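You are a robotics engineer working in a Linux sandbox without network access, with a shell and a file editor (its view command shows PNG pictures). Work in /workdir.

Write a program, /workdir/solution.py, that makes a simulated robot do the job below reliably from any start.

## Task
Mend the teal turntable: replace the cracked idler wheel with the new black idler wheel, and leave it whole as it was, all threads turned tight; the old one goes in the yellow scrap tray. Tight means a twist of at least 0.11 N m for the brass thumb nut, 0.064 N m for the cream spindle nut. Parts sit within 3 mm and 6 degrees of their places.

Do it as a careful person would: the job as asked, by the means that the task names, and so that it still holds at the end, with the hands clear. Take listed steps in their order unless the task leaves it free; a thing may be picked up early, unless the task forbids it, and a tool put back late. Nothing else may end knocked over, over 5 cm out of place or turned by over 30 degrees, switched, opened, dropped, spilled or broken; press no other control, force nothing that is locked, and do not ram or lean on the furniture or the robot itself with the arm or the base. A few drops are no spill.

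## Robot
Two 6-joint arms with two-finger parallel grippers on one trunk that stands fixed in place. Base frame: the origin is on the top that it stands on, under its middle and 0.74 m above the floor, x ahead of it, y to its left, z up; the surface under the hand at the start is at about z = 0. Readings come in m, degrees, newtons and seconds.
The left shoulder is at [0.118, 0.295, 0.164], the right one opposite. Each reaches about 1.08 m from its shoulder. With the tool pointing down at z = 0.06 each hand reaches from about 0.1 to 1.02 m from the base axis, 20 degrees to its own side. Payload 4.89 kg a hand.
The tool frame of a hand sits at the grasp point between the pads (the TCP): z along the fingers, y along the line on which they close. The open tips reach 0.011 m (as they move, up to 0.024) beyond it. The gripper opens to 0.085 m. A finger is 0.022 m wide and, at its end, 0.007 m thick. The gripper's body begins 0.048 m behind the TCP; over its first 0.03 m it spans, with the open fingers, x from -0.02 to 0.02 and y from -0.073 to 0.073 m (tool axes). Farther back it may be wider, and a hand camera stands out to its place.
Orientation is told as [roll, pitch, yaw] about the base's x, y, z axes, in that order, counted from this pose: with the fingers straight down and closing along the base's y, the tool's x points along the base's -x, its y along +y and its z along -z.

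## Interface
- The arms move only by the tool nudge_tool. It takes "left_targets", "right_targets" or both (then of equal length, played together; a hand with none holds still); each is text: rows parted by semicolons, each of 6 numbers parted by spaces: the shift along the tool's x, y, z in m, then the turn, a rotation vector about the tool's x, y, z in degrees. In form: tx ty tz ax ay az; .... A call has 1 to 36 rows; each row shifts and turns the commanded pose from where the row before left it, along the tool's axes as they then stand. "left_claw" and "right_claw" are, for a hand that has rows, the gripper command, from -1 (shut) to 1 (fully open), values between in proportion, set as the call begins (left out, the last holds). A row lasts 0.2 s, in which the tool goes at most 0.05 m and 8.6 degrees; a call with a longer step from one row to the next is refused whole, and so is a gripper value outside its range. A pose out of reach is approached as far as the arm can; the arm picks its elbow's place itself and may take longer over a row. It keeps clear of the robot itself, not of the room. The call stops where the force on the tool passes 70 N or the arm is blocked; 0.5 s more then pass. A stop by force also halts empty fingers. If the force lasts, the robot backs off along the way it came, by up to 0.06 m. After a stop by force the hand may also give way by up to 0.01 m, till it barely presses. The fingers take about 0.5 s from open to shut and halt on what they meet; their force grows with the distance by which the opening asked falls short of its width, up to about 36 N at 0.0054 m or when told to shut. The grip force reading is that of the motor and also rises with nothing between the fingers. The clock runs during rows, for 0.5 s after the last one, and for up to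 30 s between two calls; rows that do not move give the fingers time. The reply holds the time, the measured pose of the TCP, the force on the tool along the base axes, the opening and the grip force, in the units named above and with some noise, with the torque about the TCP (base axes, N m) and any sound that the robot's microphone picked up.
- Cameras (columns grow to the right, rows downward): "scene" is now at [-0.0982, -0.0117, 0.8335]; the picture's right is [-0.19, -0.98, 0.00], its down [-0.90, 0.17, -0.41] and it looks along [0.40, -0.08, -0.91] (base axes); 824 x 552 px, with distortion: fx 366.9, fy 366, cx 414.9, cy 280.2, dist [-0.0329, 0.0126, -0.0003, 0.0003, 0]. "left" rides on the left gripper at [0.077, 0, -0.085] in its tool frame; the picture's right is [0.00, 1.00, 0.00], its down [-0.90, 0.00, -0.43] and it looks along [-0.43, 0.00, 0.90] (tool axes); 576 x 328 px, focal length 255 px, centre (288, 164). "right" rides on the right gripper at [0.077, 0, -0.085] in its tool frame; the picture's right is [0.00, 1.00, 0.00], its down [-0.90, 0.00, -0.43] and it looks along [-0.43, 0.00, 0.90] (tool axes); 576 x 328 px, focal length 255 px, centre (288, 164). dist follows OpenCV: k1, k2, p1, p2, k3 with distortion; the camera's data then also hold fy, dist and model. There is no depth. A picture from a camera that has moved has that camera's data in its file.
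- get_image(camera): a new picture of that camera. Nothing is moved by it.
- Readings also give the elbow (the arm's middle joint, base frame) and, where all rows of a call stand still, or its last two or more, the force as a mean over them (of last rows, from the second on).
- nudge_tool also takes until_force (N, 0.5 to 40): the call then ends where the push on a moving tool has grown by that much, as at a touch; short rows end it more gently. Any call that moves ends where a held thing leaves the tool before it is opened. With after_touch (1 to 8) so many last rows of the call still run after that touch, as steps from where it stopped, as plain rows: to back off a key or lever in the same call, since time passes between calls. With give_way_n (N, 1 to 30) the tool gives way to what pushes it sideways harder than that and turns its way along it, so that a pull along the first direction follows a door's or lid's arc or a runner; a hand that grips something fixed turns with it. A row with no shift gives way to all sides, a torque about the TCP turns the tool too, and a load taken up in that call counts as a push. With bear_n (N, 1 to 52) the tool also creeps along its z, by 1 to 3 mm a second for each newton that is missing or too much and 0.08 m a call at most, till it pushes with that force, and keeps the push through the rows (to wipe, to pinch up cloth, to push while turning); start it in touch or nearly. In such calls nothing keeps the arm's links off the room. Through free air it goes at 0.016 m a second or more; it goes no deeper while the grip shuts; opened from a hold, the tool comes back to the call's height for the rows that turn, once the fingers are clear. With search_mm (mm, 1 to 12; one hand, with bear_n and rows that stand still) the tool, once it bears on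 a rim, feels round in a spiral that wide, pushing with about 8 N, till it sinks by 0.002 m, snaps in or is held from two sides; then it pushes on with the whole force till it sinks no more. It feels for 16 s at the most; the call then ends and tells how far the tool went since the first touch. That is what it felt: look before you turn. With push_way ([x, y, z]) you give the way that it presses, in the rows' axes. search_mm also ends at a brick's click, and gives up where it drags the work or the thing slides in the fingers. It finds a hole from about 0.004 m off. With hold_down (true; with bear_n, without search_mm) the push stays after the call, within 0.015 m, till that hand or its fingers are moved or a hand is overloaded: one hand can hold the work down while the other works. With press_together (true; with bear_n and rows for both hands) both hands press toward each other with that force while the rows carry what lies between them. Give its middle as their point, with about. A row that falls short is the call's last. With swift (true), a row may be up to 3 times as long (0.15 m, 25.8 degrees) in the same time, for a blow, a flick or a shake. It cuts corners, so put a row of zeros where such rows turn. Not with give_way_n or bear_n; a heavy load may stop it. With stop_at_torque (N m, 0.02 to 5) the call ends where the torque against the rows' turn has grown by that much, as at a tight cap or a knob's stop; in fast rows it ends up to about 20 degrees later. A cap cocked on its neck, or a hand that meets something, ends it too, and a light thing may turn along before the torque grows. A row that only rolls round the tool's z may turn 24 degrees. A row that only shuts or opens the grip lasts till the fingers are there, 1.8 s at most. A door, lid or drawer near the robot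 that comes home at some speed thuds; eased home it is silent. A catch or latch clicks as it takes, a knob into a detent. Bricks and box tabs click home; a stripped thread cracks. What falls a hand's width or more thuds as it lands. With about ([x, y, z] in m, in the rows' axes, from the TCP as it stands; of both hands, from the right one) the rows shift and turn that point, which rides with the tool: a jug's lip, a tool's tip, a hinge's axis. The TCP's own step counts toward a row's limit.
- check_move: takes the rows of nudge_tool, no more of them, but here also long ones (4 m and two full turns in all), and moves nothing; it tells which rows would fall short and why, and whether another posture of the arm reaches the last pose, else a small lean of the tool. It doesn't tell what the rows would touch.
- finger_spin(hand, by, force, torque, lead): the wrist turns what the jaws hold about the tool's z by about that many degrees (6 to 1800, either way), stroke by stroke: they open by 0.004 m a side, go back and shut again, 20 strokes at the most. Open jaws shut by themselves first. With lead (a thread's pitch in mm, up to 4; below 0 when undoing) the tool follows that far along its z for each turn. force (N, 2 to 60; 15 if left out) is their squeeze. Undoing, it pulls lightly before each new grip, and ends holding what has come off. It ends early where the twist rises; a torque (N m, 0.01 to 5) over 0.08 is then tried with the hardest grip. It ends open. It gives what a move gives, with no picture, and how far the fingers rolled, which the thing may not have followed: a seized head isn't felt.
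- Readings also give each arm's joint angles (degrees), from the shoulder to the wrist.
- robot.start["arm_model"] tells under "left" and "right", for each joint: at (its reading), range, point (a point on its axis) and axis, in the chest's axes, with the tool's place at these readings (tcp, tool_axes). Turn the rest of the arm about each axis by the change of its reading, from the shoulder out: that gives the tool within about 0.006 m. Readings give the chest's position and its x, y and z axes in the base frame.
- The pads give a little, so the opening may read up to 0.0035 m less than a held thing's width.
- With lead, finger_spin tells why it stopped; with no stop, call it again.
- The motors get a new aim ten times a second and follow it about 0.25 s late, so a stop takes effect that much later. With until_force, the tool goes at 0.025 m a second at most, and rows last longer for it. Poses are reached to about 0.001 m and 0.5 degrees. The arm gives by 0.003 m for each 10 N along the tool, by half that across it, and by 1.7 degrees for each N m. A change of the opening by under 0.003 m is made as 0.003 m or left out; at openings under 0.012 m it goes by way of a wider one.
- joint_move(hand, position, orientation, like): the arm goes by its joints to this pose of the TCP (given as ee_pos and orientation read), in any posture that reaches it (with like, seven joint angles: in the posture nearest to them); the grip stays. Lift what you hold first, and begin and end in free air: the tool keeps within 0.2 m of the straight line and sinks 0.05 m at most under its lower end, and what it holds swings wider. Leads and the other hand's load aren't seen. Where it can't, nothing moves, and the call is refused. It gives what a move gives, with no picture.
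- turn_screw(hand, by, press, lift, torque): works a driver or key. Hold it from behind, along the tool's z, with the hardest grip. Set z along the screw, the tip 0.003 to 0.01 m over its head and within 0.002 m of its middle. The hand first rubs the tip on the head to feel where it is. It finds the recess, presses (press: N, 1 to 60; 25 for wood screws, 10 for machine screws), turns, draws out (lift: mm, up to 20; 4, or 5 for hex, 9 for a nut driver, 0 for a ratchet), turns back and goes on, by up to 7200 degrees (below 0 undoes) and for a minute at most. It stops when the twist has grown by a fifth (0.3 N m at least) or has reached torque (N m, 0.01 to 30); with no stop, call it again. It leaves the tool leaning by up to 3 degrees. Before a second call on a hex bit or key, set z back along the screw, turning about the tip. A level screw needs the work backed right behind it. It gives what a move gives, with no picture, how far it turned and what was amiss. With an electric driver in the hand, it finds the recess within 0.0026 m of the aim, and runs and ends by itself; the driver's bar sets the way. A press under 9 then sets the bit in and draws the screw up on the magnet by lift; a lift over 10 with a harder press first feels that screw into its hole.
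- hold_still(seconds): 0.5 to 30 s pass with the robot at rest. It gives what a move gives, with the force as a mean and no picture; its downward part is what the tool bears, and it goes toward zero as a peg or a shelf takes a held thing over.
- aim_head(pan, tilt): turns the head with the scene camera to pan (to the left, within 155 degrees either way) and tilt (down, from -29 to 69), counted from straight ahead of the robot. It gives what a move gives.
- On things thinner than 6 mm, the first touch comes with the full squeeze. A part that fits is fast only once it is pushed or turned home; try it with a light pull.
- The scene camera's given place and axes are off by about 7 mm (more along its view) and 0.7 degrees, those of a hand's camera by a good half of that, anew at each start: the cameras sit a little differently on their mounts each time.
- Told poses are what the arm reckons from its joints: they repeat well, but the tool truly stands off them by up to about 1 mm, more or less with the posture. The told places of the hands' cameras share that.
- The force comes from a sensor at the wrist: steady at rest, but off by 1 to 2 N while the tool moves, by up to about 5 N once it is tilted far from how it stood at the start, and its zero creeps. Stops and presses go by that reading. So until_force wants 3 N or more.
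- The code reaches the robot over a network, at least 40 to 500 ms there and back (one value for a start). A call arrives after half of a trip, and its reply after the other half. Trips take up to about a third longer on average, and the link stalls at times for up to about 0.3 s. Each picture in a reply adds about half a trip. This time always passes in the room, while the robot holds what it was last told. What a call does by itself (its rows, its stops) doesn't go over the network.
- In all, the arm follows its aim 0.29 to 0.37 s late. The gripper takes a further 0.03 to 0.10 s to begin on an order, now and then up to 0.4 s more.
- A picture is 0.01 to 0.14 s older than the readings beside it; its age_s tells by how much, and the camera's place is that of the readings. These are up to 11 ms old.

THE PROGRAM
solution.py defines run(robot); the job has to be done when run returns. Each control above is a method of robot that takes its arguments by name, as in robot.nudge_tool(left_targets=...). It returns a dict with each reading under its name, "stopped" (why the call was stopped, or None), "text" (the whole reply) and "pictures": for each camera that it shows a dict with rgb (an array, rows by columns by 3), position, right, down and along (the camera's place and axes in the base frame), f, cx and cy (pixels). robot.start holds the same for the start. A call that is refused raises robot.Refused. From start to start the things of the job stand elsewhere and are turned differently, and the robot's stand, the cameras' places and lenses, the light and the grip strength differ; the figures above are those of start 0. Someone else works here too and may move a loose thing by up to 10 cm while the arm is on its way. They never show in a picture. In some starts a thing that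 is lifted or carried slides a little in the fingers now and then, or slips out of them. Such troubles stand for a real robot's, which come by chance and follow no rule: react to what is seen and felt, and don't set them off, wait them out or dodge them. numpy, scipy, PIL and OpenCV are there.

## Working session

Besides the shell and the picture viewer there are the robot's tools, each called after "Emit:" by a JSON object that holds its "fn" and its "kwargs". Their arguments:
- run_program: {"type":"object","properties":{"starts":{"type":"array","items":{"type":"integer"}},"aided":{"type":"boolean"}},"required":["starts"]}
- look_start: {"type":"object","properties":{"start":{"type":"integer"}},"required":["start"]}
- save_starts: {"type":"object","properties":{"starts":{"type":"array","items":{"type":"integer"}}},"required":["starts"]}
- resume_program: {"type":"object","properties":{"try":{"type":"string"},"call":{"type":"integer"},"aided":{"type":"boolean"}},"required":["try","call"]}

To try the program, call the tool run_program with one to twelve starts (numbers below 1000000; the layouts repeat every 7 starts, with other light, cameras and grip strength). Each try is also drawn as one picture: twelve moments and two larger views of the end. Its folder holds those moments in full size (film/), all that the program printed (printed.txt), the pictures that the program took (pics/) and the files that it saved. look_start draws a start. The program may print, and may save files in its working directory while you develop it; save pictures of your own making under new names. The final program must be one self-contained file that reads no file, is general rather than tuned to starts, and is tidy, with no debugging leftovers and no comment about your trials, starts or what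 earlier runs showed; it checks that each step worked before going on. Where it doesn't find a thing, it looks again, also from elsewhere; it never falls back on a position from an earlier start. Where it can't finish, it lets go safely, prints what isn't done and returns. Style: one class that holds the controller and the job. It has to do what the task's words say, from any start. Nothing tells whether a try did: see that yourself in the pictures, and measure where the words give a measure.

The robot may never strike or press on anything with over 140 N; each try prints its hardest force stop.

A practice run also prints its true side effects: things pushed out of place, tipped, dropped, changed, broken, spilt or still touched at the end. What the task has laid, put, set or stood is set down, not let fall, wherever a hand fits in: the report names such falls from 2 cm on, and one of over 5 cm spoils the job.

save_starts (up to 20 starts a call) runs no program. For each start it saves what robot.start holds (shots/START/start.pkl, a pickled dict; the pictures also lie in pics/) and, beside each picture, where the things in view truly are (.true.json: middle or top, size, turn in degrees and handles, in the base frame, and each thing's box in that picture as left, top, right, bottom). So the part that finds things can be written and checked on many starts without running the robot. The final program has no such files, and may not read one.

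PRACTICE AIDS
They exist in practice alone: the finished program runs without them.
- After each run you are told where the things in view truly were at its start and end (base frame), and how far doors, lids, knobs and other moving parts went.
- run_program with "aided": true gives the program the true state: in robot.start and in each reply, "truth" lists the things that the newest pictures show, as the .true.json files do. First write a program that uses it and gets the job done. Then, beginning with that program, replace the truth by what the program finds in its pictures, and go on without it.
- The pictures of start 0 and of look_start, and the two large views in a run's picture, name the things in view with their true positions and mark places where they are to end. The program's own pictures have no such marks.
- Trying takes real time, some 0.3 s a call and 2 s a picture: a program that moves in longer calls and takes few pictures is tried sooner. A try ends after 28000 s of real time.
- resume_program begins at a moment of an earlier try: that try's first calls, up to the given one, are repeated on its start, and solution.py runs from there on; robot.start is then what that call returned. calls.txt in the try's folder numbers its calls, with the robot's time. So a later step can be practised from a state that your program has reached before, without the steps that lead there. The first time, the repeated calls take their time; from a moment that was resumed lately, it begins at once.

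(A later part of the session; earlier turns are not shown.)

View /workdir/v/a.png

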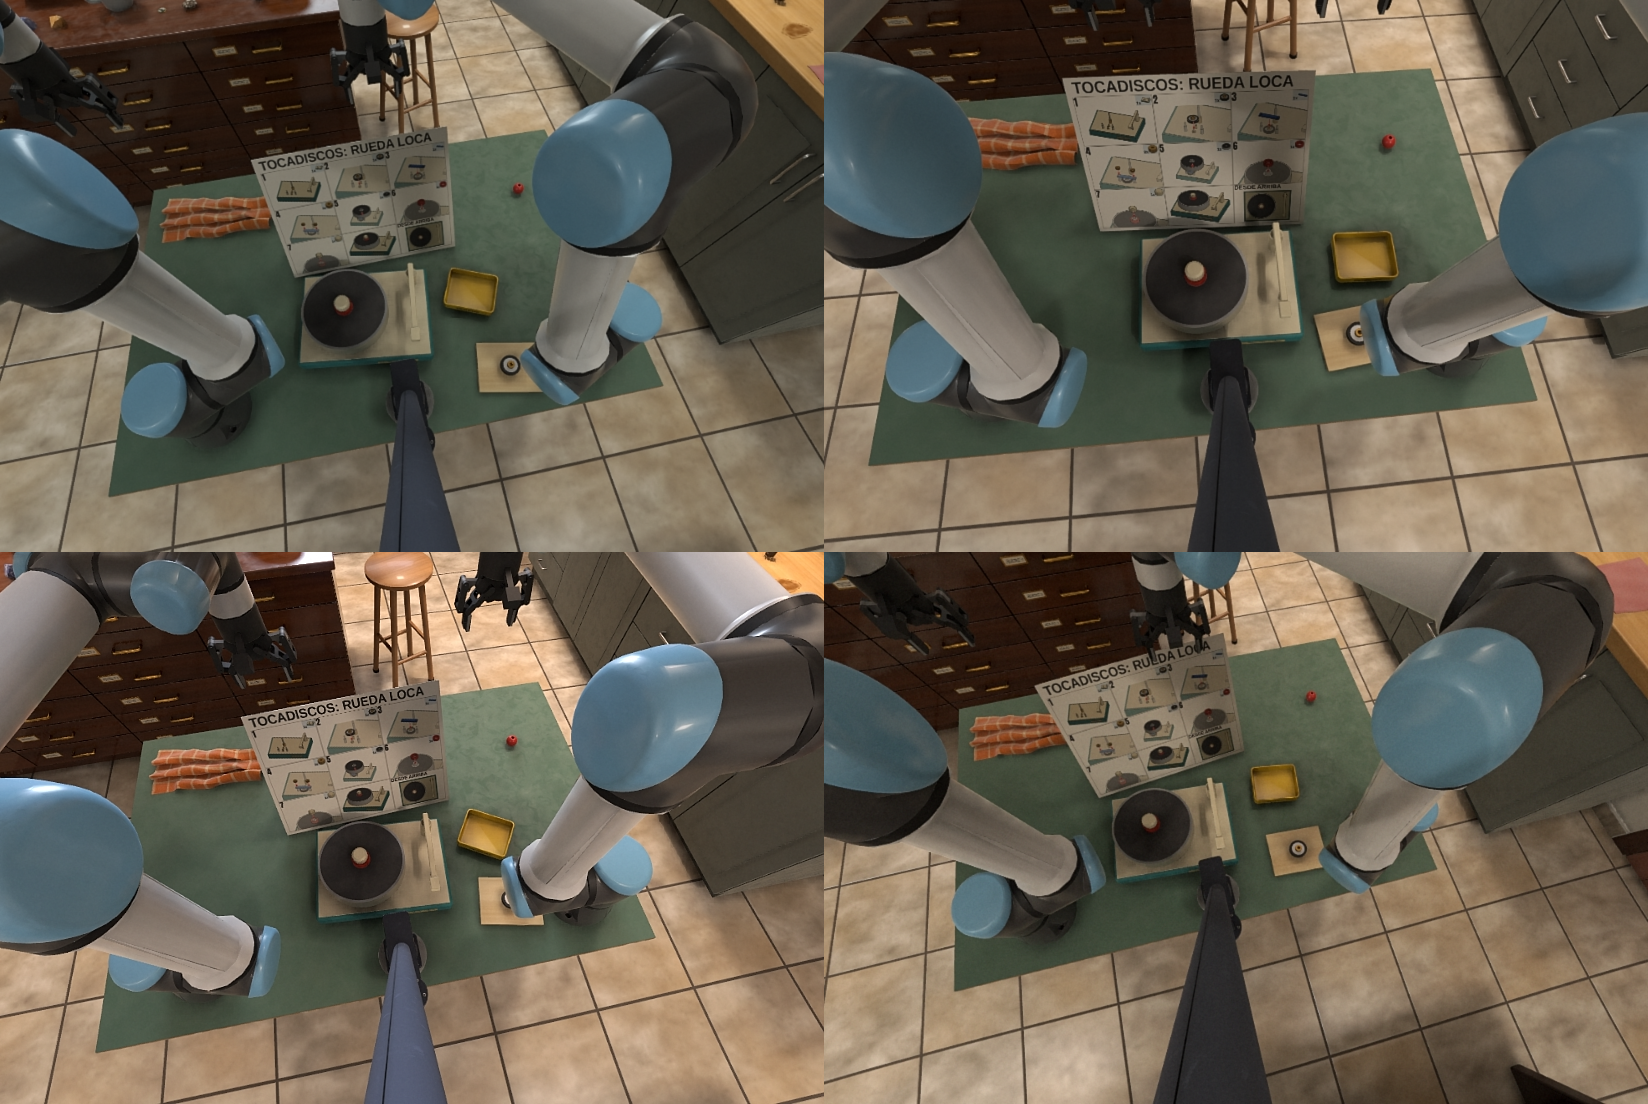

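View /workdir/v/b.png

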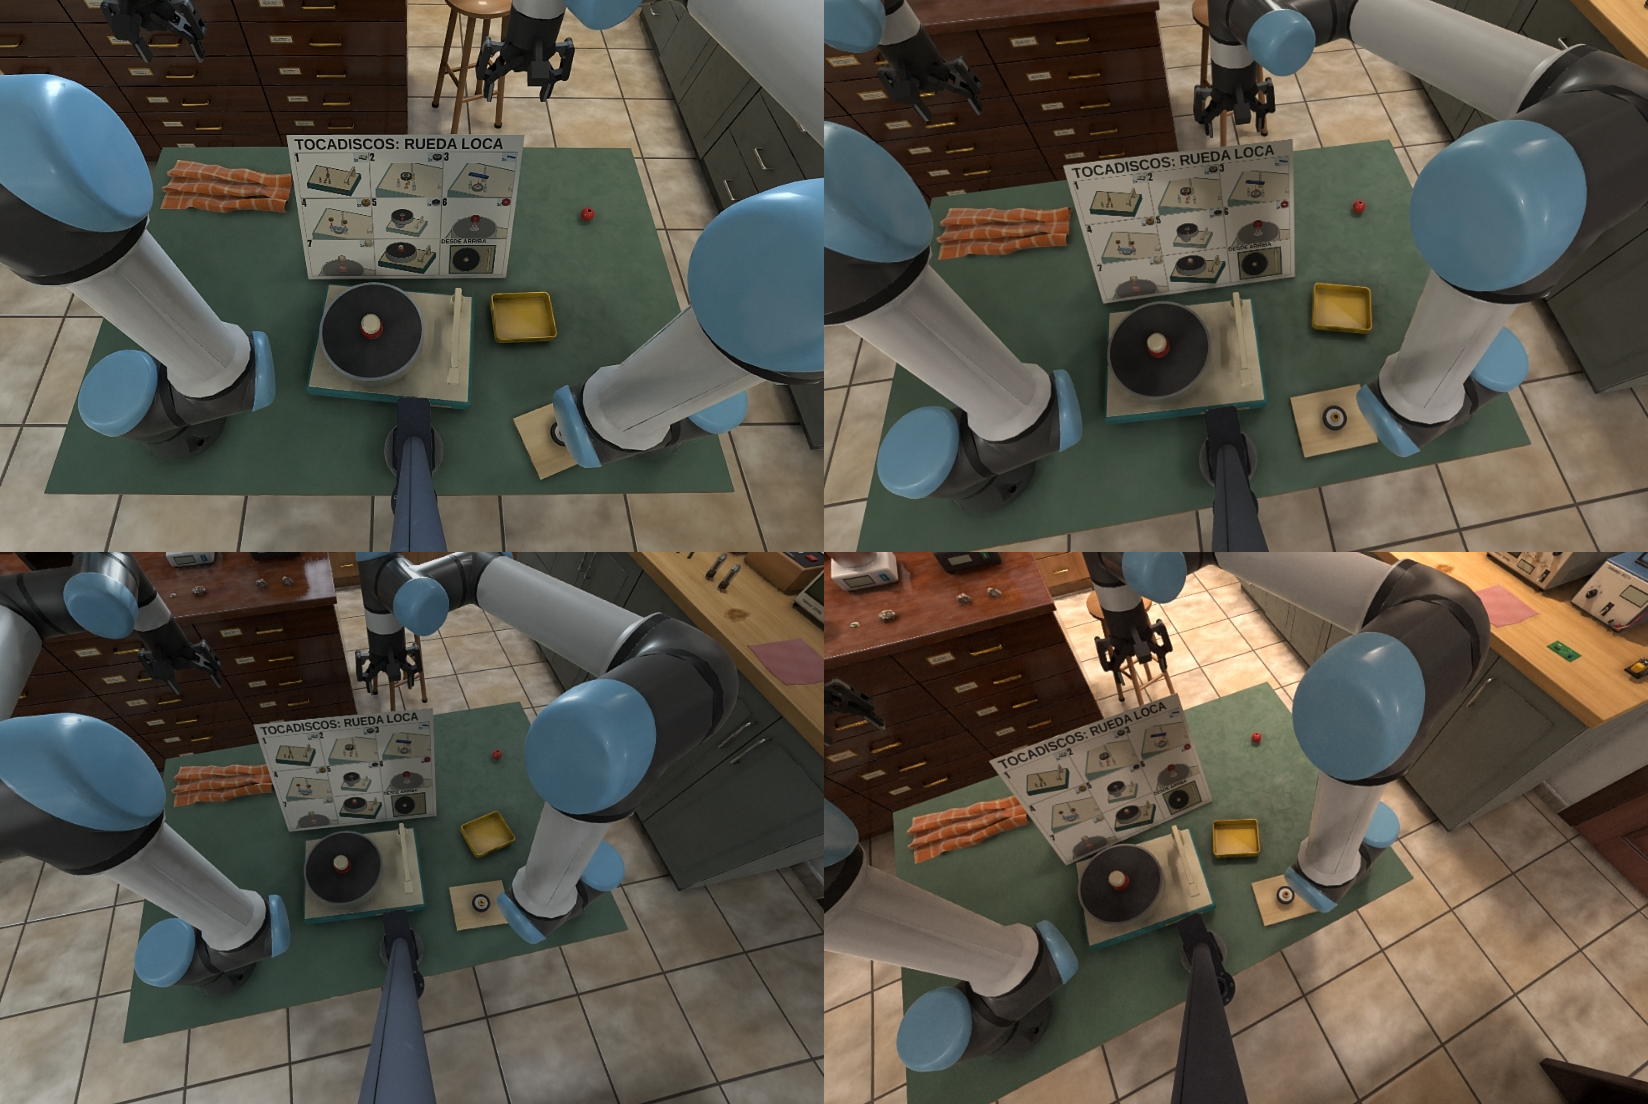

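```bash
cd /workdir; mkdir -p dev; cat > dev/base.py <<'EOF'
import numpy as np, cv2, time, pickle
from scipy.spatial.transform import Rotation as Rot
R0 = np.diag([-1.0, 1.0, -1.0])
def rpy(r, p, y):
    return Rot.from_euler('xyz', [r, p, y], degrees=True).as_matrix() @ R0
class B:
    def __init__(s, robot):
        s.r = robot; s.last = robot.start; s.n = 0
    def pose(s, h):
        return np.array(s.last[h + '_ee_pos']), rpy(*s.last[h + '_orientation'])
    def rows(s, p0, Ra, p1, Rb, step=0.045, ang=8.0):
        rv = Rot.from_matrix(Ra.T @ Rb).as_rotvec()
        n = max(1, int(np.ceil(max(np.linalg.norm(p1 - p0) / step, np.degrees(np.linalg.norm(rv)) / ang))))
        out = []; R = Ra.copy(); dR = Rot.from_rotvec(rv / n).as_matrix()
        for i in range(n):
            out.append(np.r_[R.T @ (p1 - p0) / n, np.degrees(rv / n)]); R = R @ dR
        return out
    def txt(s, rows):
        return '; '.join(' '.join('%.6f' % v for v in r) for r in rows)
    def nudge(s, h, rows, claw=None, **kw):
        a = {h + '_targets': s.txt(rows)}
        if claw is not None: a[h + '_claw'] = claw
        s.last = s.r.nudge_tool(**a, **kw); return s.last
    def go(s, h, p, R=None, claw=None, step=0.045, show=False, **kw):
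        p0, Ra = s.pose(h)
        if R is None: R = Ra
        rows = s.rows(p0, Ra, np.array(p, float), R, step)
        for i in range(0, len(rows), 36):
            s.nudge(h, rows[i:i + 36], claw, **kw)
        s.say(h, 'go %s' % np.round(p, 4))
        if show: print(s.last['text'])
    def say(s, h, tag=''):
        l = s.last
        print(tag, h, 't', l['time_s'], 'pos', l[h + '_ee_pos'], 'ori', l[h + '_orientation'], 'F', l[h + '_ft_force'], 'T', l[h + '_torque'], 'open', l[h + '_opening'], l[h + '_grip_force'], 'q', l[h + '_joint angles'], 'stop', l['stopped'], 'pics', list(l.get('pictures', {})))
    def check(s, h, p, R):
        p0, Ra = s.pose(h)
        rv = np.degrees(Rot.from_matrix(Ra.T @ R).as_rotvec())
        r = s.r.check_move(**{h + '_targets': s.txt([np.r_[Ra.T @ (np.array(p) - p0), rv]])})
        return r
    def pic(s, cam):
        r = s.r.get_image(camera=cam)
        return r['pictures'][cam], r
    def claw(s, h, v):
        s.nudge(h, [np.zeros(6)], v); s.say(h, 'claw %.2f' % v)
EOF
cat > dev/e1.py <<'EOF'
def run(robot):
    b = B(robot)
    h = 'right'
    p, R = b.pose(h)
    b.go(h, [p[0], p[1], 0.38], rpy(0,0,0), show=True)
    b.go(h, [0.30, 0.02, 0.36], rpy(0,0,0))
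    pic, r = b.pic(h); print(r['text']); print({k: v for k, v in r.items() if k not in ('pictures', 'text')})
    b.go(h, [0.33, 0.03, 0.24], rpy(0,-30,0))
    b.pic(h)
    for y in (0.16, 0.03, -0.10):
        for x, z in ((0.425, 0.235), (0.385, 0.16)):
            b.go(h, [x, y, z], rpy(0,-30,0))
            b.pic(h)
    b.go(h, [0.30, -0.10, 0.26], rpy(0,0,0))
    b.go(h, [0.215, 0.1, 0.24], rpy(0,0,0))
    b.pic(h)
    b.go(h, [0.215, 0.1, 0.16], rpy(0,0,0))
    b.pic(h)
    b.go(h, [0.22, -0.1, 0.25], rpy(0,0,0))
    for yaw in (0, 45, 90, 135, -45, -90, -135):
        for z in (0.15, 0.025):
            r = b.check(h, [0.037, -0.232, z], rpy(0, 0, yaw)); print('check', yaw, z, r['text'])
    print({k: v for k, v in r.items() if k not in ('pictures', 'text')})
EOF
cat dev/base.py dev/e1.py > solution.py
```

```text
(no output)
```

Emit:
{"fn": "run_program", "kwargs": {"starts": [0], "aided": true}}

```text
start 0: the program ran to its end; ended at 27 s after 37 calls; force stops 0; side effects: none; picture: runs/002_start0/film.png
truly, at the start (base frame, m): teal turntable middle [0.209, 0.067, 0.062], turned -97.0 degrees; black idler wheel middle [0.037, -0.232, 0.024], turned -101.0 degrees; turntable platter middle [0.213, 0.105, 0.081], turned -97.0 degrees; red centre ring middle [0.213, 0.105, 0.101], turned -97.0 degrees; cream spindle nut middle [0.213, 0.105, 0.119], turned -97.0 degrees; yellow scrap tray top [0.23, -0.192, 0.004], turned -113.0 degrees; turntable leaflet middle [0.457, 0.027, 0.133], turned -88.0 degrees; orange flannel middle [0.596, 0.442, 0.007], its own corners [[0.685, 0.589, 0.001], [0.535, 0.593, 0.001], [0.523, 0.293, 0.001], [0.622, 0.293, 0.021]], 40% lying open
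truly, at the end (base frame, m): teal turntable middle [0.209, 0.067, 0.062], turned -97.0 degrees; black idler wheel middle [0.037, -0.232, 0.024], turned -101.0 degrees; turntable platter middle [0.213, 0.105, 0.081], turned -97.0 degrees; red centre ring middle [0.213, 0.105, 0.101], turned -97.0 degrees; cream spindle nut middle [0.213, 0.105, 0.119], turned -97.0 degrees; yellow scrap tray top [0.23, -0.192, 0.004], turned -113.0 degrees; yellow scrap tray middle [0.23, -0.192, 0.013], turned -113.0 degrees; turntable leaflet middle [0.457, 0.027, 0.133], turned -88.0 degrees; spare part board middle [0.037, -0.232, 0.013], turned -101.0 degrees; orange flannel middle [0.596, 0.442, 0.007], its own corners [[0.685, 0.589, 0.001], [0.535, 0.593, 0.001], [0.523, 0.293, 0.001], [0.622, 0.293, 0.021]], 40% lying open
ach
check -90 0.025 right hand would fall short: row 1 (row 1: the arm would meet the robot's body; short by 0.057 m and 16.0 degrees; another posture of the arm reaches the last pose)
check -135 0.15 right hand would fall short: row 1 (row 1: joint 6 at its end (1 is at the shoulder); short by 0.016 m and 9.0 degrees; another posture of the arm reaches the last pose)
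check -135 0.025 right hand would fall short: row 1 (row 1: the arm would meet the robot's body; short by 0.056 m and 24.0 degrees; no clear posture reaches the last pose from here; it does with the tool turned by [0.0, -15.0, 0.0] degrees about the base axes)
{'stopped': None, 'right hand would fall short': "row 1 (row 1: the arm would meet the robot's body; short by 0.056 m and 24.0 degrees; no clear posture reaches the last pose from here; it does with the tool turned by [0.0, -15.0, 0.0] degrees about the base axes)", 'truth': [{'name': 'teal turntable', 'centre': [0.209, 0.067, 0.062], 'size': [0.3, 0.22, 0.124], 'yaw': -97.0, 'tilt': 0, 'foot_top_z': [0.0, 0.124]}, {'name': 'black idler wheel', 'centre': [0.037, -0.232, 0.024], 'size': [0.044, 0.044, 0.016], 'yaw': -101.0, 'tilt': 0, 'foot_top_z': [0.016, 0.032]}, {'name': 'turntable platter', 'centre': [0.213, 0.105, 0.081], 'size': [0.188, 0.188, 0.057], 'yaw': -97.0, 'tilt': 0, 'foot_top_z': [0.052, 0.109]}, {'name': 'red centre ring', 'centre': [0.213, 0.105, 0.101], 'size': [0.038, 0.038, 0.015], 'yaw': -97.0, 'tilt': 0, 'foot_top_z': [0.094, 0.109]}, {'name': 'cream spindle nut', 'centre': [0.213, 0.105, 0.119], 'size': [0.032, 0.032, 0.018], 'yaw': -97.0, 'tilt': 0, 'foot_top_z': [0.11, 0.128]}, {'name': 'yellow scrap tray', 'top': [0.23, -0.192, 0.004], 'size': [0.112, 0.092], 'yaw': -113.0}, {'name': 'yellow scrap tray', 'centre': [0.23, -0.192, 0.013], 'size': [0.12, 0.1, 0.025], 'yaw': -113.0, 'tilt': 0, 'foot_top_z': [0.0, 0.025]}, {'name': 'turntable leaflet', 'centre': [0.457, 0.027, 0.133], 'size': [0.42, 0.193, 0.265], 'yaw': -88.0, 'tilt': 0, 'foot_top_z': [0.0, 0.265]}, {'name': 'spare part board', 'centre': [0.037, -0.232, 0.013], 'size': [0.14, 0.11, 0.025], 'yaw': -101.0, 'tilt': 0, 'foot_top_z':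 [0.0, 0.025]}, {'name': 'orange flannel', 'centre': [0.596, 0.442, 0.007], 'corners': [[0.523, 0.293, 0.001], [0.628, 0.288, 0.001], [0.685, 0.589, 0.001], [0.535, 0.593, 0.001]], 'top_z': 0.029, 'own_corners': [[0.685, 0.589, 0.001], [0.535, 0.593, 0.001], [0.523, 0.293, 0.001], [0.622, 0.293, 0.021]], 'lies_open': 0.4}]}
```

```bash
cd /workdir; ls runs/002_start0 runs/002_start0/*/; cat runs/002_start0/printed.txt | cut -c1-400; cat runs/002_start0/calls.txt | cut -c1-200
```

```text
runs/002_start0:
calls.txt
film
film.png
pics
printed.txt
solution.py

runs/002_start0/film/:
00_0s.png
01_5s.png
02_5s.png
03_11s.png
04_11s.png
05_16s.png
06_16s.png
07_21s.png
08_21s.png
09_26s.png
10_26s.png
11_27s.png

runs/002_start0/pics/:
000_left.json
000_left.png
000_right.json
000_right.png
000_scene.json
000_scene.png
003_right.json
003_right.png
005_right.json
005_right.png
008_right.json
008_right.png
010_right.json
010_right.png
013_right.json
013_right.png
015_right.json
015_right.png
017_right.json
017_right.png
020_right.json
020_right.png
023_right.json
023_right.png
026_right.json
026_right.png
go [ 0.5597 -0.0366  0.38  ] right t 1.0 pos [0.5596, -0.0369, 0.3806] ori [0.1, -0.1, 0.0] F [0.2, 0.1, -0.5] T [-0.02, 0.03, -0.02] open 0.0853 0.0 q [25.2, 17.2, 0.0, 65.1, 82.5, 90.0, 25.2] stop None pics []
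time_s: 1.0
left_ee_pos: [0.5878, 0.5179, 0.3384]
left_orientation: [0.0, 0.0, 0.0]
left_ft_force: [0.1, -0.1, -0.1]
left_torque: [0.01, 0.02, -0.01]
left_opening: 0.0853
left_grip_force: 0.1
left_joint angles: [-25.0, 3.8, 0.0, 87.3, 91.1, 90.0, -25.0]
left_elbow: [0.088, 0.4249, 0.5878]
right_ee_pos: [0.5596, -0.0369, 0.3806]
right_orientation: [0.1, -0.1, 0.0]
right_ft_force: [0.2, 0.1, -0.5]
right_torque: [-0.02, 0.03, -0.02]
right_opening: 0.0853
right_grip_force: 0.0
right_joint angles: [25.2, 17.2, 0.0, 65.1, 82.5, 90.0, 25.2]
right_elbow: [0.171, -0.3599, 0.57]
right joints allow a turn about the tool's z of: [150.0, -200.0]
chest position: [-0.0, -0.0001, 0.1641]
chest axes: [[1.0, 0.0, 0.0], [0.0, 1.0, 0.0], [0.0, 0.0, 1.0]]
head pan, tilt: [-10.7, 65.9]
go [0.3  0.02 0.36] right t 3.0 pos [0.2992, 0.02, 0.36] ori [-0.1, -0.1, 0.0] F [0.5, 0.5, 0.6] T [-0.06, 0.07, -0.03] open 0.0853 0.0 q [46.0, -1.2, 0.0, 89.3, 88.1, 90.1, 46.0] stop None pics []
taken
{'stopped': None, 'taken': '', 'truth': [{'name': 'teal turntable', 'centre': [0.209, 0.067, 0.062], 'size': [0.3, 0.22, 0.124], 'yaw': -97.0, 'tilt': 0, 'foot_top_z': [0.0, 0.124]}, {'name': 'black idler wheel', 'centre': [0.037, -0.232, 0.024], 'size': [0.044, 0.044, 0.016], 'yaw': -101.0, 'tilt': 0, 'foot_top_z': [0.016, 0.032]}, {'name': 'turntable platter', 'centre': [0.213, 0.105, 0.081], 's
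go [0.33 0.03 0.24] right t 4.9 pos [0.3304, 0.0295, 0.2398] ori [-0.1, -29.7, -0.2] F [2.0, 1.4, 1.4] T [-0.17, 0.36, -0.1] open 0.0853 0.0 q [55.1, 0.9, 0.0, 114.7, 133.5, 114.1, 51.5] stop None pics []
go [0.425 0.16  0.235] right t 6.9 pos [0.4237, 0.1612, 0.2348] ori [-0.1, -30.0, 0.1] F [2.0, 1.2, 1.2] T [-0.12, 0.34, -0.09] open 0.0853 0.0 q [55.1, 21.6, 0.0, 90.3, 130.2, 114.2, 51.0] stop None pics []
go [0.385 0.16  0.16 ] right t 8.4 pos [0.3854, 0.1598, 0.1605] ori [0.1, -30.2, 0.1] F [2.0, 1.3, 1.5] T [-0.13, 0.4, -0.08] open 0.0853 0.1 q [58.0, 24.1, 0.0, 98.7, 140.1, 115.2, 54.0] stop None pics []
go [0.425 0.03  0.235] right t 10.5 pos [0.4251, 0.0297, 0.234] ori [0.2, -30.1, 0.1] F [2.1, 1.6, 0.3] T [-0.17, 0.32, -0.11] open 0.0853 0.1 q [46.3, 7.0, 0.0, 110.3, 139.3, 111.1, 42.0] stop None pics []
go [0.385 0.03  0.16 ] right t 12.0 pos [0.3845, 0.0301, 0.1603] ori [0.0, -30.1, -0.4] F [2.0, 1.3, 0.9] T [-0.14, 0.33, -0.1] open 0.0853 0.0 q [50.0, 10.5, 0.0, 118.5, 149.4, 112.7, 46.3] stop None pics []
go [ 0.425 -0.1    0.235] right t 14.0 pos [0.4268, -0.1001, 0.2352] ori [0.3, -29.5, 0.1] F [1.7, 1.4, 0.5] T [-0.16, 0.27, -0.1] open 0.0853 0.0 q [32.7, -7.7, 0.0, 125.4, 143.3, 105.1, 29.1] stop None pics []
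go [ 0.385 -0.1    0.16 ] right t 15.6 pos [0.3847, -0.1001, 0.1602] ori [-0.5, -30.1, 0.4] F [2.6, 1.3, 1.0] T [-0.13, 0.4, -0.09] open 0.0853 0.0 q [37.0, -3.8, 0.0, 135.4, 156.1, 107.8, 32.9] stop None pics []
go [ 0.3  -0.1   0.26] right t 17.7 pos [0.2995, -0.1001, 0.2603] ori [0.3, -0.2, -0.1] F [0.6, 0.4, -0.2] T [-0.06, 0.06, -0.02] open 0.0853 0.0 q [33.5, -15.1, 0.0, 115.7, 101.0, 89.9, 33.6] stop None pics []
go [0.215 0.1   0.24 ] right t 19.8 pos [0.2151, 0.1004, 0.2388] ori [-0.2, 0.2, -0.2] F [0.2, -0.3, 0.2] T [0.03, -0.01, -0.02] open 0.0853 0.0 q [59.1, 6.7, 0.0, 98.8, 105.3, 89.9, 59.3] stop None pics []
go [0.215 0.1   0.16 ] right t 21.3 pos [0.216, 0.0997, 0.1594] ori [-0.3, 0.1, 0.3] F [0.4, 0.1, 0.4] T [-0.03, 0.04, 0.0] open 0.0853 0.0 q [59.0, 10.7, 0.0, 106.6, 117.0, 90.0, 58.7] stop None pics []
go [ 0.22 -0.1   0.25] right t 23.6 pos [0.2193, -0.1003, 0.2498] ori [0.2, 0.0, -0.2] F [-0.1, 0.5, 0.3] T [-0.08, -0.02, -0.01] open 0.0853 0.1 q [41.3, -21.5, 0.0, 121.5, 100.1, 89.8, 41.5] stop None pics []
check 0 0.15 right hand would fall short: row 1 (row 1: the arm would meet the robot's body; short by 0.009 m and 0.0 degrees; no clear posture reaches the last pose from here; it does with the tool turned by [-15.0, 0.0, 0.0] degrees about the base axes)
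check 0 0.025 right hand would fall short: row 1 (row 1: the arm would meet the robot's body; short by 0.057 m and 0.0 degrees; another posture of the arm reaches the last pose)
check 45 0.15 every row is in reach
check 45 0.025 right hand would fall short: row 1 (row 1: the arm would meet the robot's body; short by 0.085 m and 12.0 degrees; no clear posture reaches the last pose from here; it does with the tool turned by [-15.0, 0.0, 0.0] degrees about the base axes)
check 90 0.15 every row is in reach
check 90 0.025 right hand would fall short: row 1 (row 1: the arm would meet the robot's body; short by 0.078 m and 22.0 degrees; no clear posture reaches the last pose from here; it does with the tool turned by [0.0, -15.0, 0.0] degrees about the base axes)
check 135 0.15 right hand would fall short: row 1 (row 1: the arm would meet the robot's body; short by 0.029 m and 16.0 degrees; no clear posture reaches the last pose from here; it does with the tool turned by [0.0, -15.0, 0.0] degrees about the base axes)
check 135 0.025 right hand would fall short: row 1 (row 1: the arm would meet the robot's body; short by 0.056 m and 24.0 degrees; no clear posture reaches the last pose from here; it does with the tool turned by [0.0, -15.0, 0.0] degrees about the base axes)
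check -45 0.15 right hand would fall short: row 1 (row 1: the arm would meet the robot's body; short by 0.032 m and 6.0 degrees; no clear posture reaches the last pose from here; it does with the tool turned by [0.0, -15.0, 0.0] degrees about the base axes)
check -45 0.025 right hand would fall short: row 1 (row 1: the arm would meet the robot's body; short by 0.057 m and 8.0 degrees; no clear posture reaches the last pose from here; it does with the tool turned by [0.0, -15.0, 0.0] degrees about the base axes)
check -90 0.15 every row is in reach
check -90 0.025 right hand would fall short: row 1 (row 1: the arm would meet the robot's body; short by 0.057 m and 16.0 degrees; another posture of the arm reaches the last pose)
check -135 0.15 right hand would fall short: row 1 (row 1: joint 6 at its end (1 is at the shoulder); short by 0.016 m and 9.0 degrees; another posture of the arm reaches the last pose)
check -135 0.025 right hand would fall short: row 1 (row 1: the arm would meet the robot's body; short by 0.056 m and 24.0 degrees; no clear posture reaches the last pose from here; it does with the tool turned by [0.0, -15.0, 0.0] degrees about the base axes)
{'stopped': None, 'right hand would fall short': "row 1 (row 1: the arm would meet the robot's body; short by 0.056 m and 24.0 degrees; no clear posture reaches the last pose from here; it does with the tool turned by [0.0, -15.0, 0.0] degrees about the base axes)", 'truth': [{'name': 'teal turntable', 'centre': [0.209, 0.067, 0.062], 'size': [0.3, 0.22, 0.124], 'yaw': -97.0, 'tilt': 0, 'foot_top_
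1 1.0 s nudge_tool
2 3.0 s nudge_tool
3 3.2 s get_image
4 4.9 s nudge_tool
5 5.1 s get_image
6 6.9 s nudge_tool
7 7.1 s get_image
8 8.4 s nudge_tool
9 8.6 s get_image
10 10.5 s nudge_tool
11 10.7 s get_image
12 12.0 s nudge_tool
13 12.2 s get_image
14 14.0 s nudge_tool
15 14.2 s get_image
16 15.6 s nudge_tool
17 15.8 s get_image
18 17.7 s nudge_tool
19 19.8 s nudge_tool
20 20.0 s get_image
21 21.3 s nudge_tool
22 21.5 s get_image
23 23.6 s nudge_tool
24 23.8 s check_move
25 24.0 s check_move
26 24.2 s check_move
27 24.4 s check_move
28 24.7 s check_move
29 24.9 s check_move
30 25.1 s check_move
31 25.3 s check_move
32 25.5 s check_move
33 25.7 s check_move
34 25.9 s check_move
35 26.1 s check_move
36 26.4 s check_move
37 26.6 s check_move
```

View /workdir/runs/002_start0/film.png

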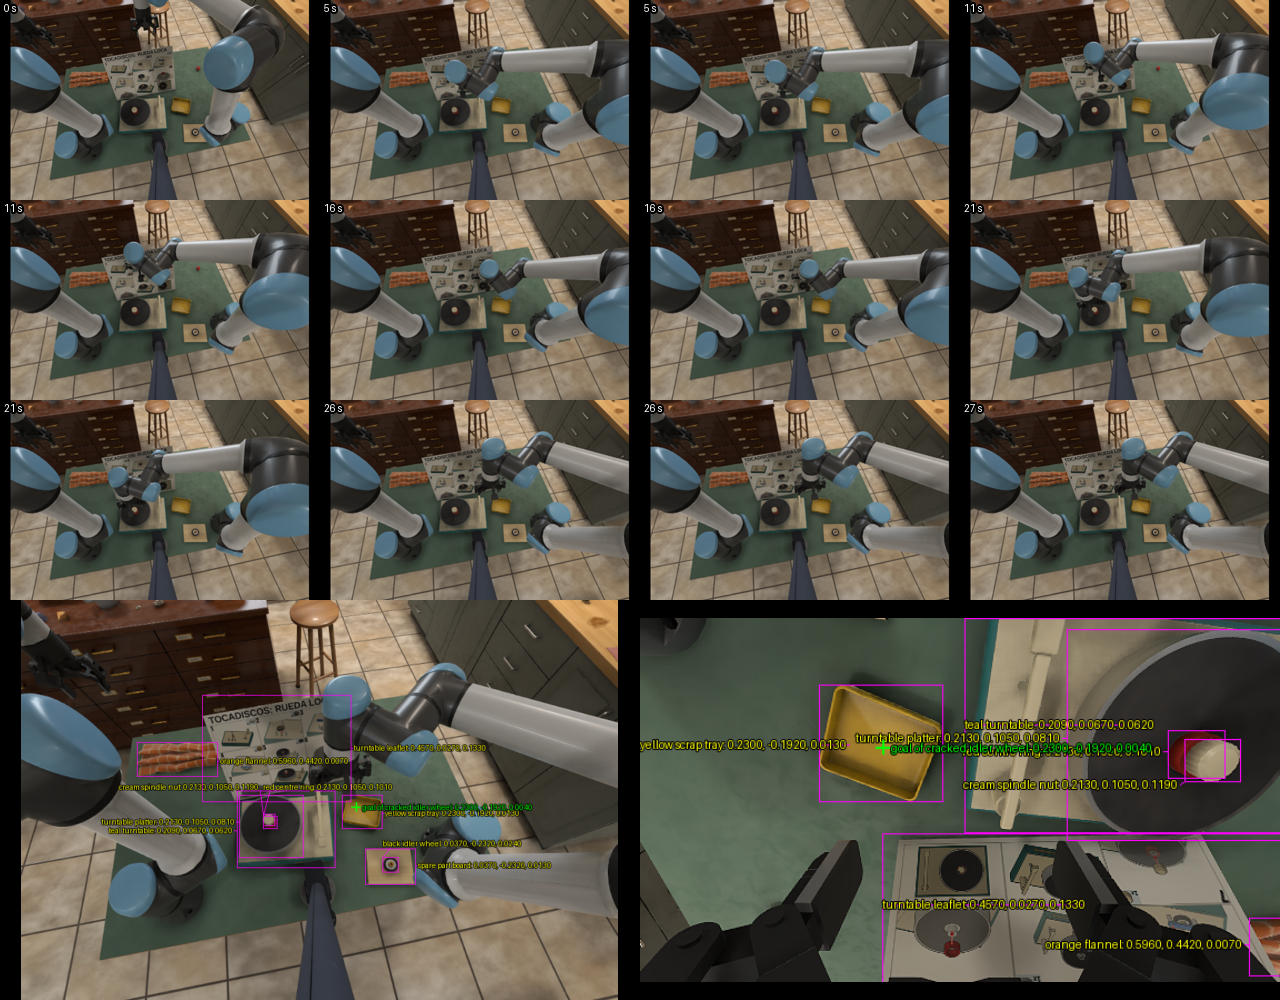

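```bash
cd /workdir; cat > dev/mont.py <<'EOF'
import sys, cv2, numpy as np
# usage: mont.py out cols scale rot files...
out, cols, sc, rot = sys.argv[1], int(sys.argv[2]), float(sys.argv[3]), int(sys.argv[4])
ims = []
for f in sys.argv[5:]:
    i = cv2.imread(f)
    if rot: i = cv2.rotate(i, cv2.ROTATE_180)
    i = cv2.resize(i, None, fx=sc, fy=sc, interpolation=cv2.INTER_CUBIC if sc > 1 else cv2.INTER_AREA)
    cv2.putText(i, '/'.join(f.split('/')[-3::2]), (4, 14), 0, 0.45, (0, 255, 255), 1)
    ims.append(i)
H = max(i.shape[0] for i in ims); W = max(i.shape[1] for i in ims)
ims = [cv2.copyMakeBorder(i, 0, H - i.shape[0], 0, W - i.shape[1], 0) for i in ims]
while len(ims) % cols: ims.append(np.zeros_like(ims[0]))
cv2.imwrite(out, np.vstack([np.hstack(ims[k:k + cols]) for k in range(0, len(ims), cols)]))
EOF
P=runs/002_start0/pics; python3 dev/mont.py v/a.png 2 1.5 1 $P/00[58]_right.png $P/01*_right.png; python3 dev/mont.py v/b.png 2 1.5 1 $P/02*_right.png $P/003_right.png
```

```text
(no output)
```

View /workdir/v/a.png

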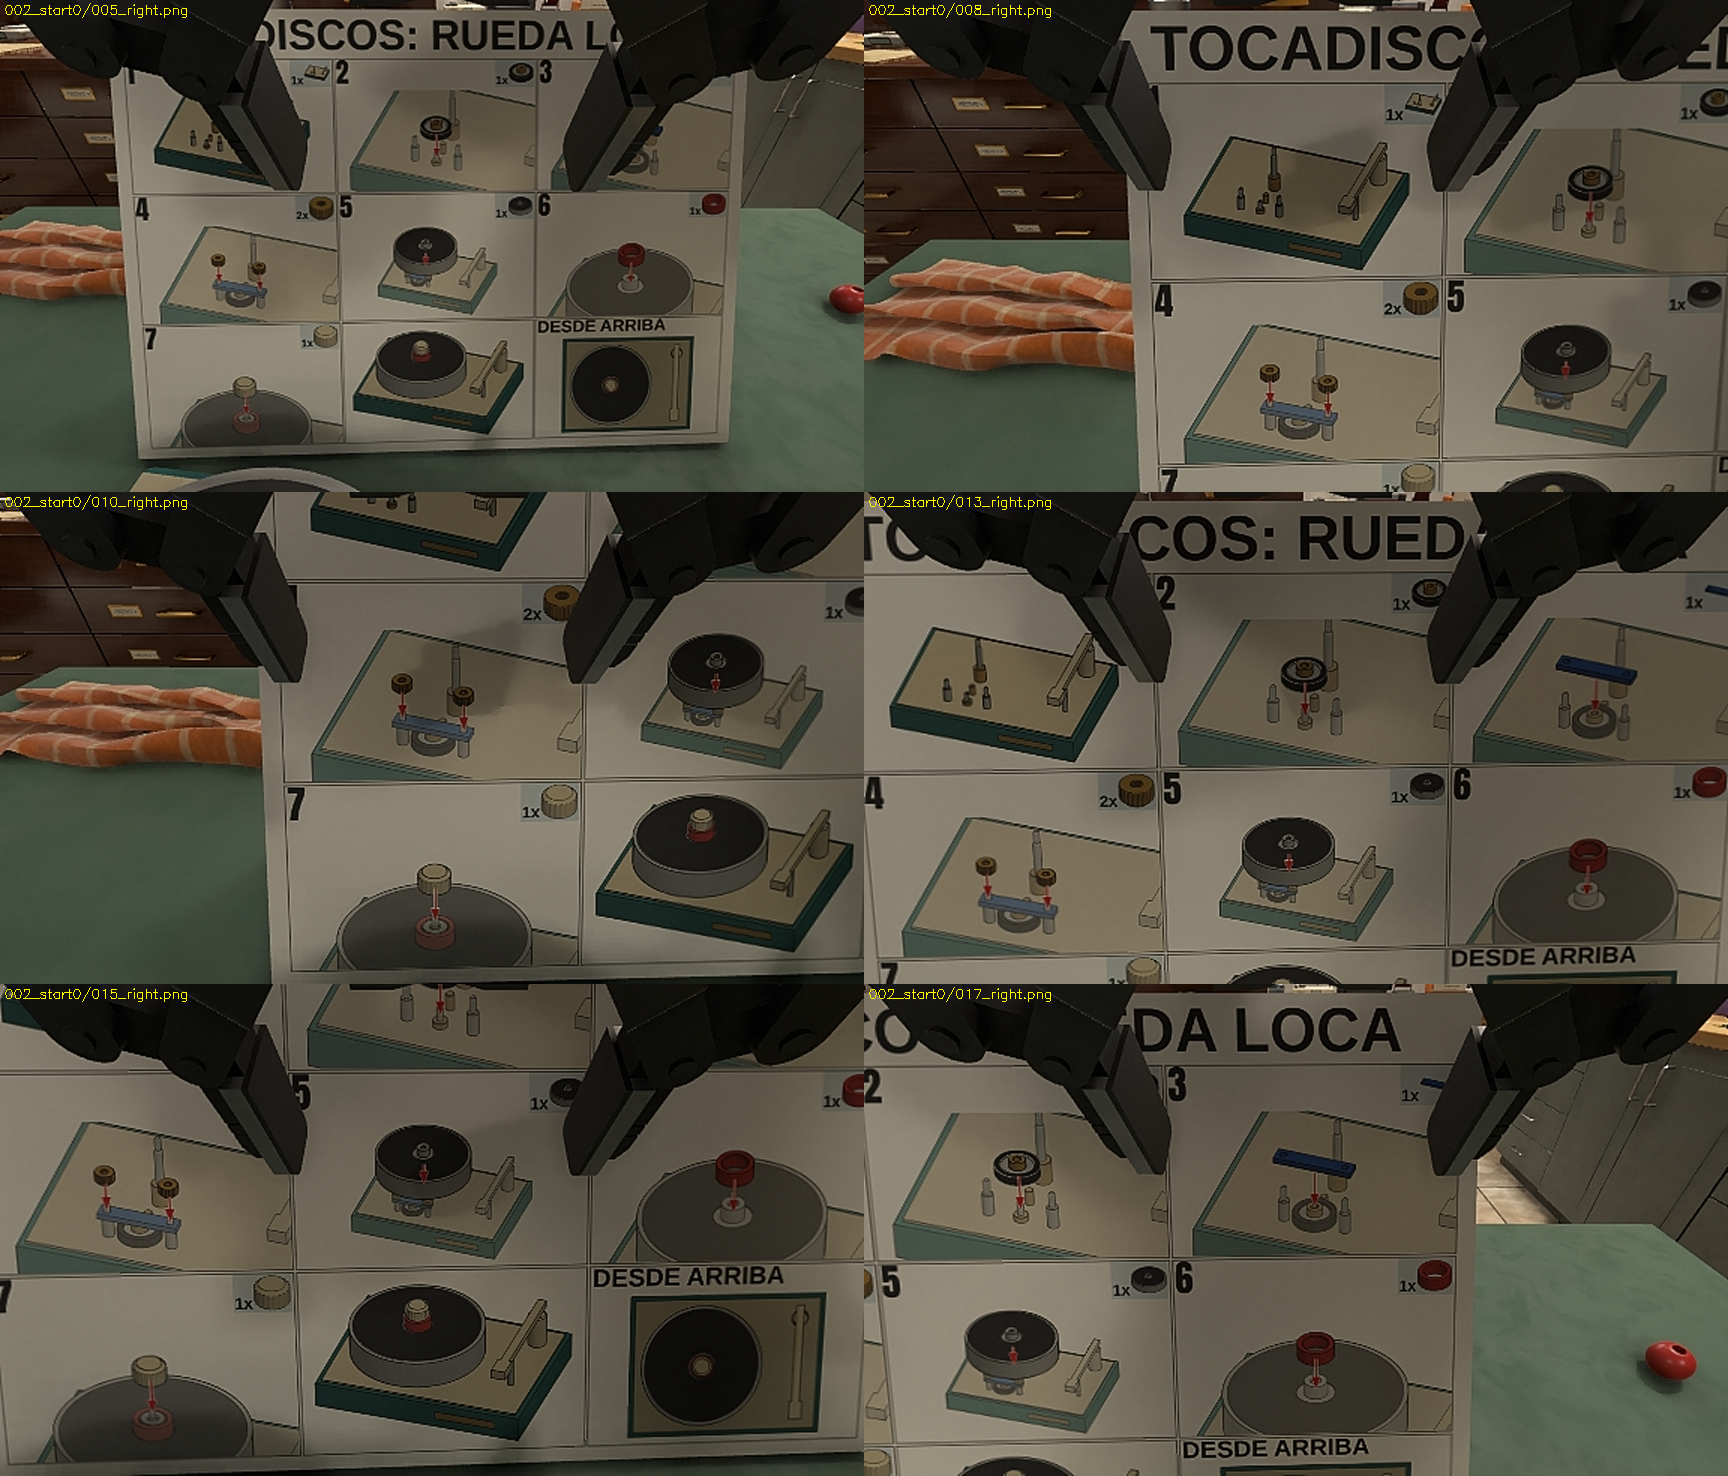

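View /workdir/v/b.png

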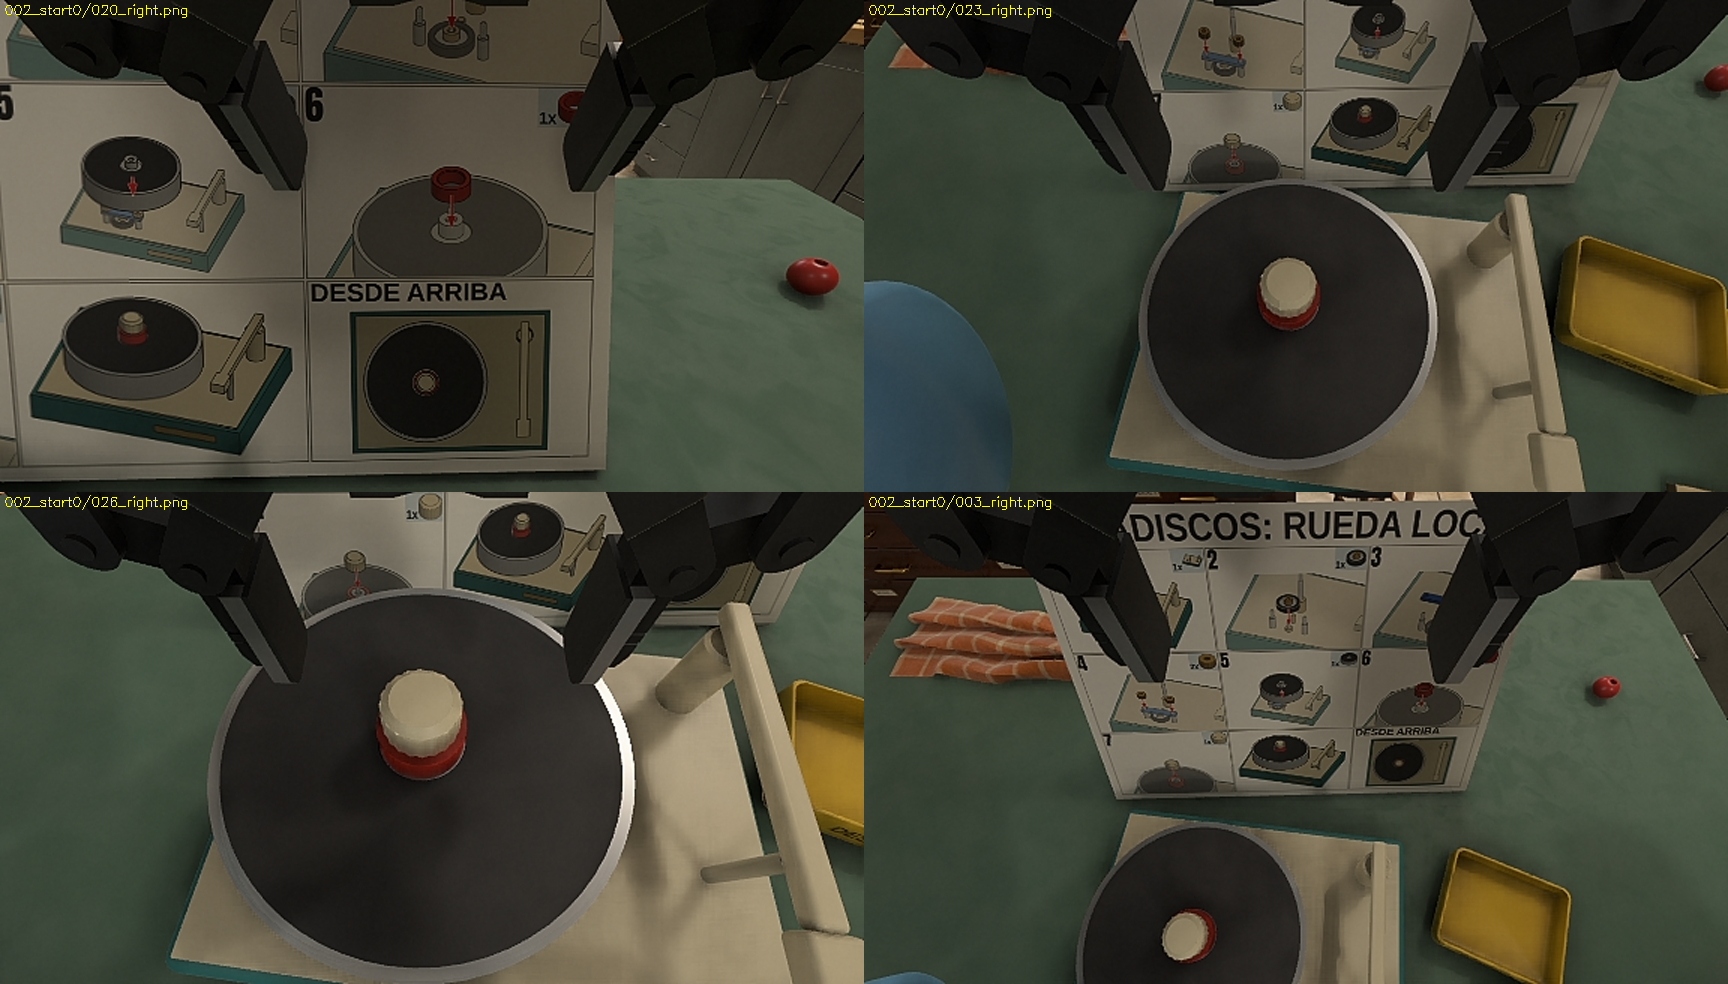

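```bash
cd /workdir; cat > dev/e2.py <<'EOF'
def run(robot):
    b = B(robot)
    p, R = b.pose('right')
    b.go('right', [p[0], p[1], 0.38], rpy(0,0,0))
    b.go('right', [0.50, -0.55, 0.38], rpy(0,0,0))
    b.pic('scene')
    h = 'left'
    b.go(h, [0.30, 0.25, 0.36], rpy(0,0,0))
    b.go(h, [0.215, 0.1, 0.24], rpy(0,0,0))
    for i in range(3):
        b.nudge(h, [np.zeros(6)]); b.say(h, 'zero')
    b.last = robot.hold_still(seconds=1.0); b.say(h, 'hold')
    for i in range(3):
        b.nudge(h, [np.array([0,0.0003,0,0,0,0])]); b.say(h, 'dy .3')
    for i in range(3):
        b.nudge(h, [np.array([0,-0.001,0,0,0,0])]); b.say(h, 'dy -1')
    for i in range(4):
        b.go(h, [0.215, 0.1, 0.24], rpy(0,0,0))
    for name, p in dict(spindle=[0.213,0.105,0.1], idler=[0.15,0.11,0.06], idler1=[0.14,0.0,0.06], wheel=[0.037,-0.232,0.025], park=[0.33,0.42,0.05], park2=[0.28,0.3,0.01], park3=[0.15,0.26,0.01]).items():
        for yaw in (0, 45, 90, 135, 179, -45, -90, -135):
            r = b.check(h, p, rpy(0, 0, yaw)); print('check', name, yaw, r['text'][-170:])
    b.go(h, [0.2, -0.2, 0.24], rpy(0,0,-90))
    b.pic('scene'); b.pic(h)
    for name, p in dict(wheel=[0.037,-0.232,0.025], w1=[0.029,-0.266,0.025], w2=[0.082,-0.247,0.025], w3=[0.038,-0.204,0.025], w4=[-0.03,-0.2,0.025], w5=[0.0,-0.13,0.025], tray=[0.25,-0.29,0.02]).items():
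        for yaw in (0, 45,  179, -45, -90, -135):
            r = b.check(h, p, rpy(0, 0, yaw)); print('check', name, yaw, r['text'][-170:])
EOF
cat dev/base.py dev/e2.py > solution.py
```

```text
(no output)
```

Emit:
{"fn": "run_program", "kwargs": {"starts": [0]}}

```text
start 0: the program ran to its end; ended at 49 s after 120 calls; force stops 0; side effects: none; picture: runs/003_start0/film.png
truly, at the start (base frame, m): teal turntable middle [0.209, 0.067, 0.062], turned -97.0 degrees; black idler wheel middle [0.037, -0.232, 0.024], turned -101.0 degrees; turntable platter middle [0.213, 0.105, 0.081], turned -97.0 degrees; red centre ring middle [0.213, 0.105, 0.101], turned -97.0 degrees; cream spindle nut middle [0.213, 0.105, 0.119], turned -97.0 degrees; yellow scrap tray top [0.23, -0.192, 0.004], turned -113.0 degrees; turntable leaflet middle [0.457, 0.027, 0.133], turned -88.0 degrees; orange flannel middle [0.596, 0.442, 0.007], its own corners [[0.685, 0.589, 0.001], [0.535, 0.593, 0.001], [0.523, 0.293, 0.001], [0.622, 0.293, 0.021]], 40% lying open
truly, at the end (base frame, m): teal turntable middle [0.209, 0.067, 0.062], turned -97.0 degrees; black idler wheel middle [0.037, -0.232, 0.024], turned -101.0 degrees; turntable platter middle [0.213, 0.105, 0.081], turned -97.0 degrees; red centre ring middle [0.213, 0.105, 0.101], turned -97.0 degrees; cream spindle nut middle [0.213, 0.105, 0.119], turned -97.0 degrees; yellow scrap tray top [0.23, -0.192, 0.004], turned -113.0 degrees; yellow scrap tray middle [0.23, -0.192, 0.013], turned -113.0 degrees; spare part board middle [0.037, -0.232, 0.013], turned -101.0 degrees; turntable leaflet middle [0.457, 0.027, 0.133], turned -88.0 degrees; red bead middle [0.51, -0.4, 0.014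], turned -8.0 degrees
 the arm would meet the other arm; short by 0.316 m and 5.0 degrees; another posture of the arm reaches the last pose)
check w4 -135 left hand would fall short: row 1 (row 1: the arm would meet the other arm; short by 0.316 m and 50.0 degrees; another posture of the arm reaches the last pose)
check w5 0 er arm; short by 0.298 m and 85.0 degrees; no clear posture reaches the last pose from here; it does with the tool turned by [0.0, 15.0, 0.0] degrees about the base axes)
check w5 45 r arm; short by 0.298 m and 129.0 degrees; no clear posture reaches the last pose from here; it does with the tool turned by [0.0, 15.0, 0.0] degrees about the base axes)
check w5 179 er arm; short by 0.298 m and 95.0 degrees; no clear posture reaches the last pose from here; it does with the tool turned by [15.0, 0.0, 0.0] degrees about the base axes)
check w5 -45 er arm; short by 0.298 m and 41.0 degrees; no clear posture reaches the last pose from here; it does with the tool turned by [0.0, 15.0, 0.0] degrees about the base axes)
check w5 -90 her arm; short by 0.298 m and 5.0 degrees; no clear posture reaches the last pose from here; it does with the tool turned by [0.0, 15.0, 0.0] degrees about the base axes)
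check w5 -135 r arm; short by 0.298 m and 49.0 degrees; no clear posture reaches the last pose from here; it does with the tool turned by [11.0, 11.0, 0.0] degrees about the base axes)
check tray 0 left hand would fall short: row 1 (row 1: the arm would meet the other arm; short by 0.225 m and 77.0 degrees; no clear posture reaches the last pose from here)
check tray 45  arm; short by 0.228 m and 119.0 degrees; no clear posture reaches the last pose from here; it does with the tool turned by [11.0, 11.0, 0.0] degrees about the base axes)
check tray 179  arm; short by 0.185 m and 71.0 degrees; no clear posture reaches the last pose from here; it does with the tool turned by [-10.0, 11.0, 0.0] degrees about the base axes)
check tray -45 er arm; short by 0.221 m and 36.0 degrees; no clear posture reaches the last pose from here; it does with the tool turned by [0.0, 15.0, 0.0] degrees about the base axes)
check tray -90 her arm; short by 0.212 m and 4.0 degrees; no clear posture reaches the last pose from here; it does with the tool turned by [0.0, 30.0, 0.0] degrees about the base axes)
check tray -135 r arm; short by 0.192 m and 38.0 degrees; no clear posture reaches the last pose from here; it does with the tool turned by [11.0, 11.0, 0.0] degrees about the base axes)
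```

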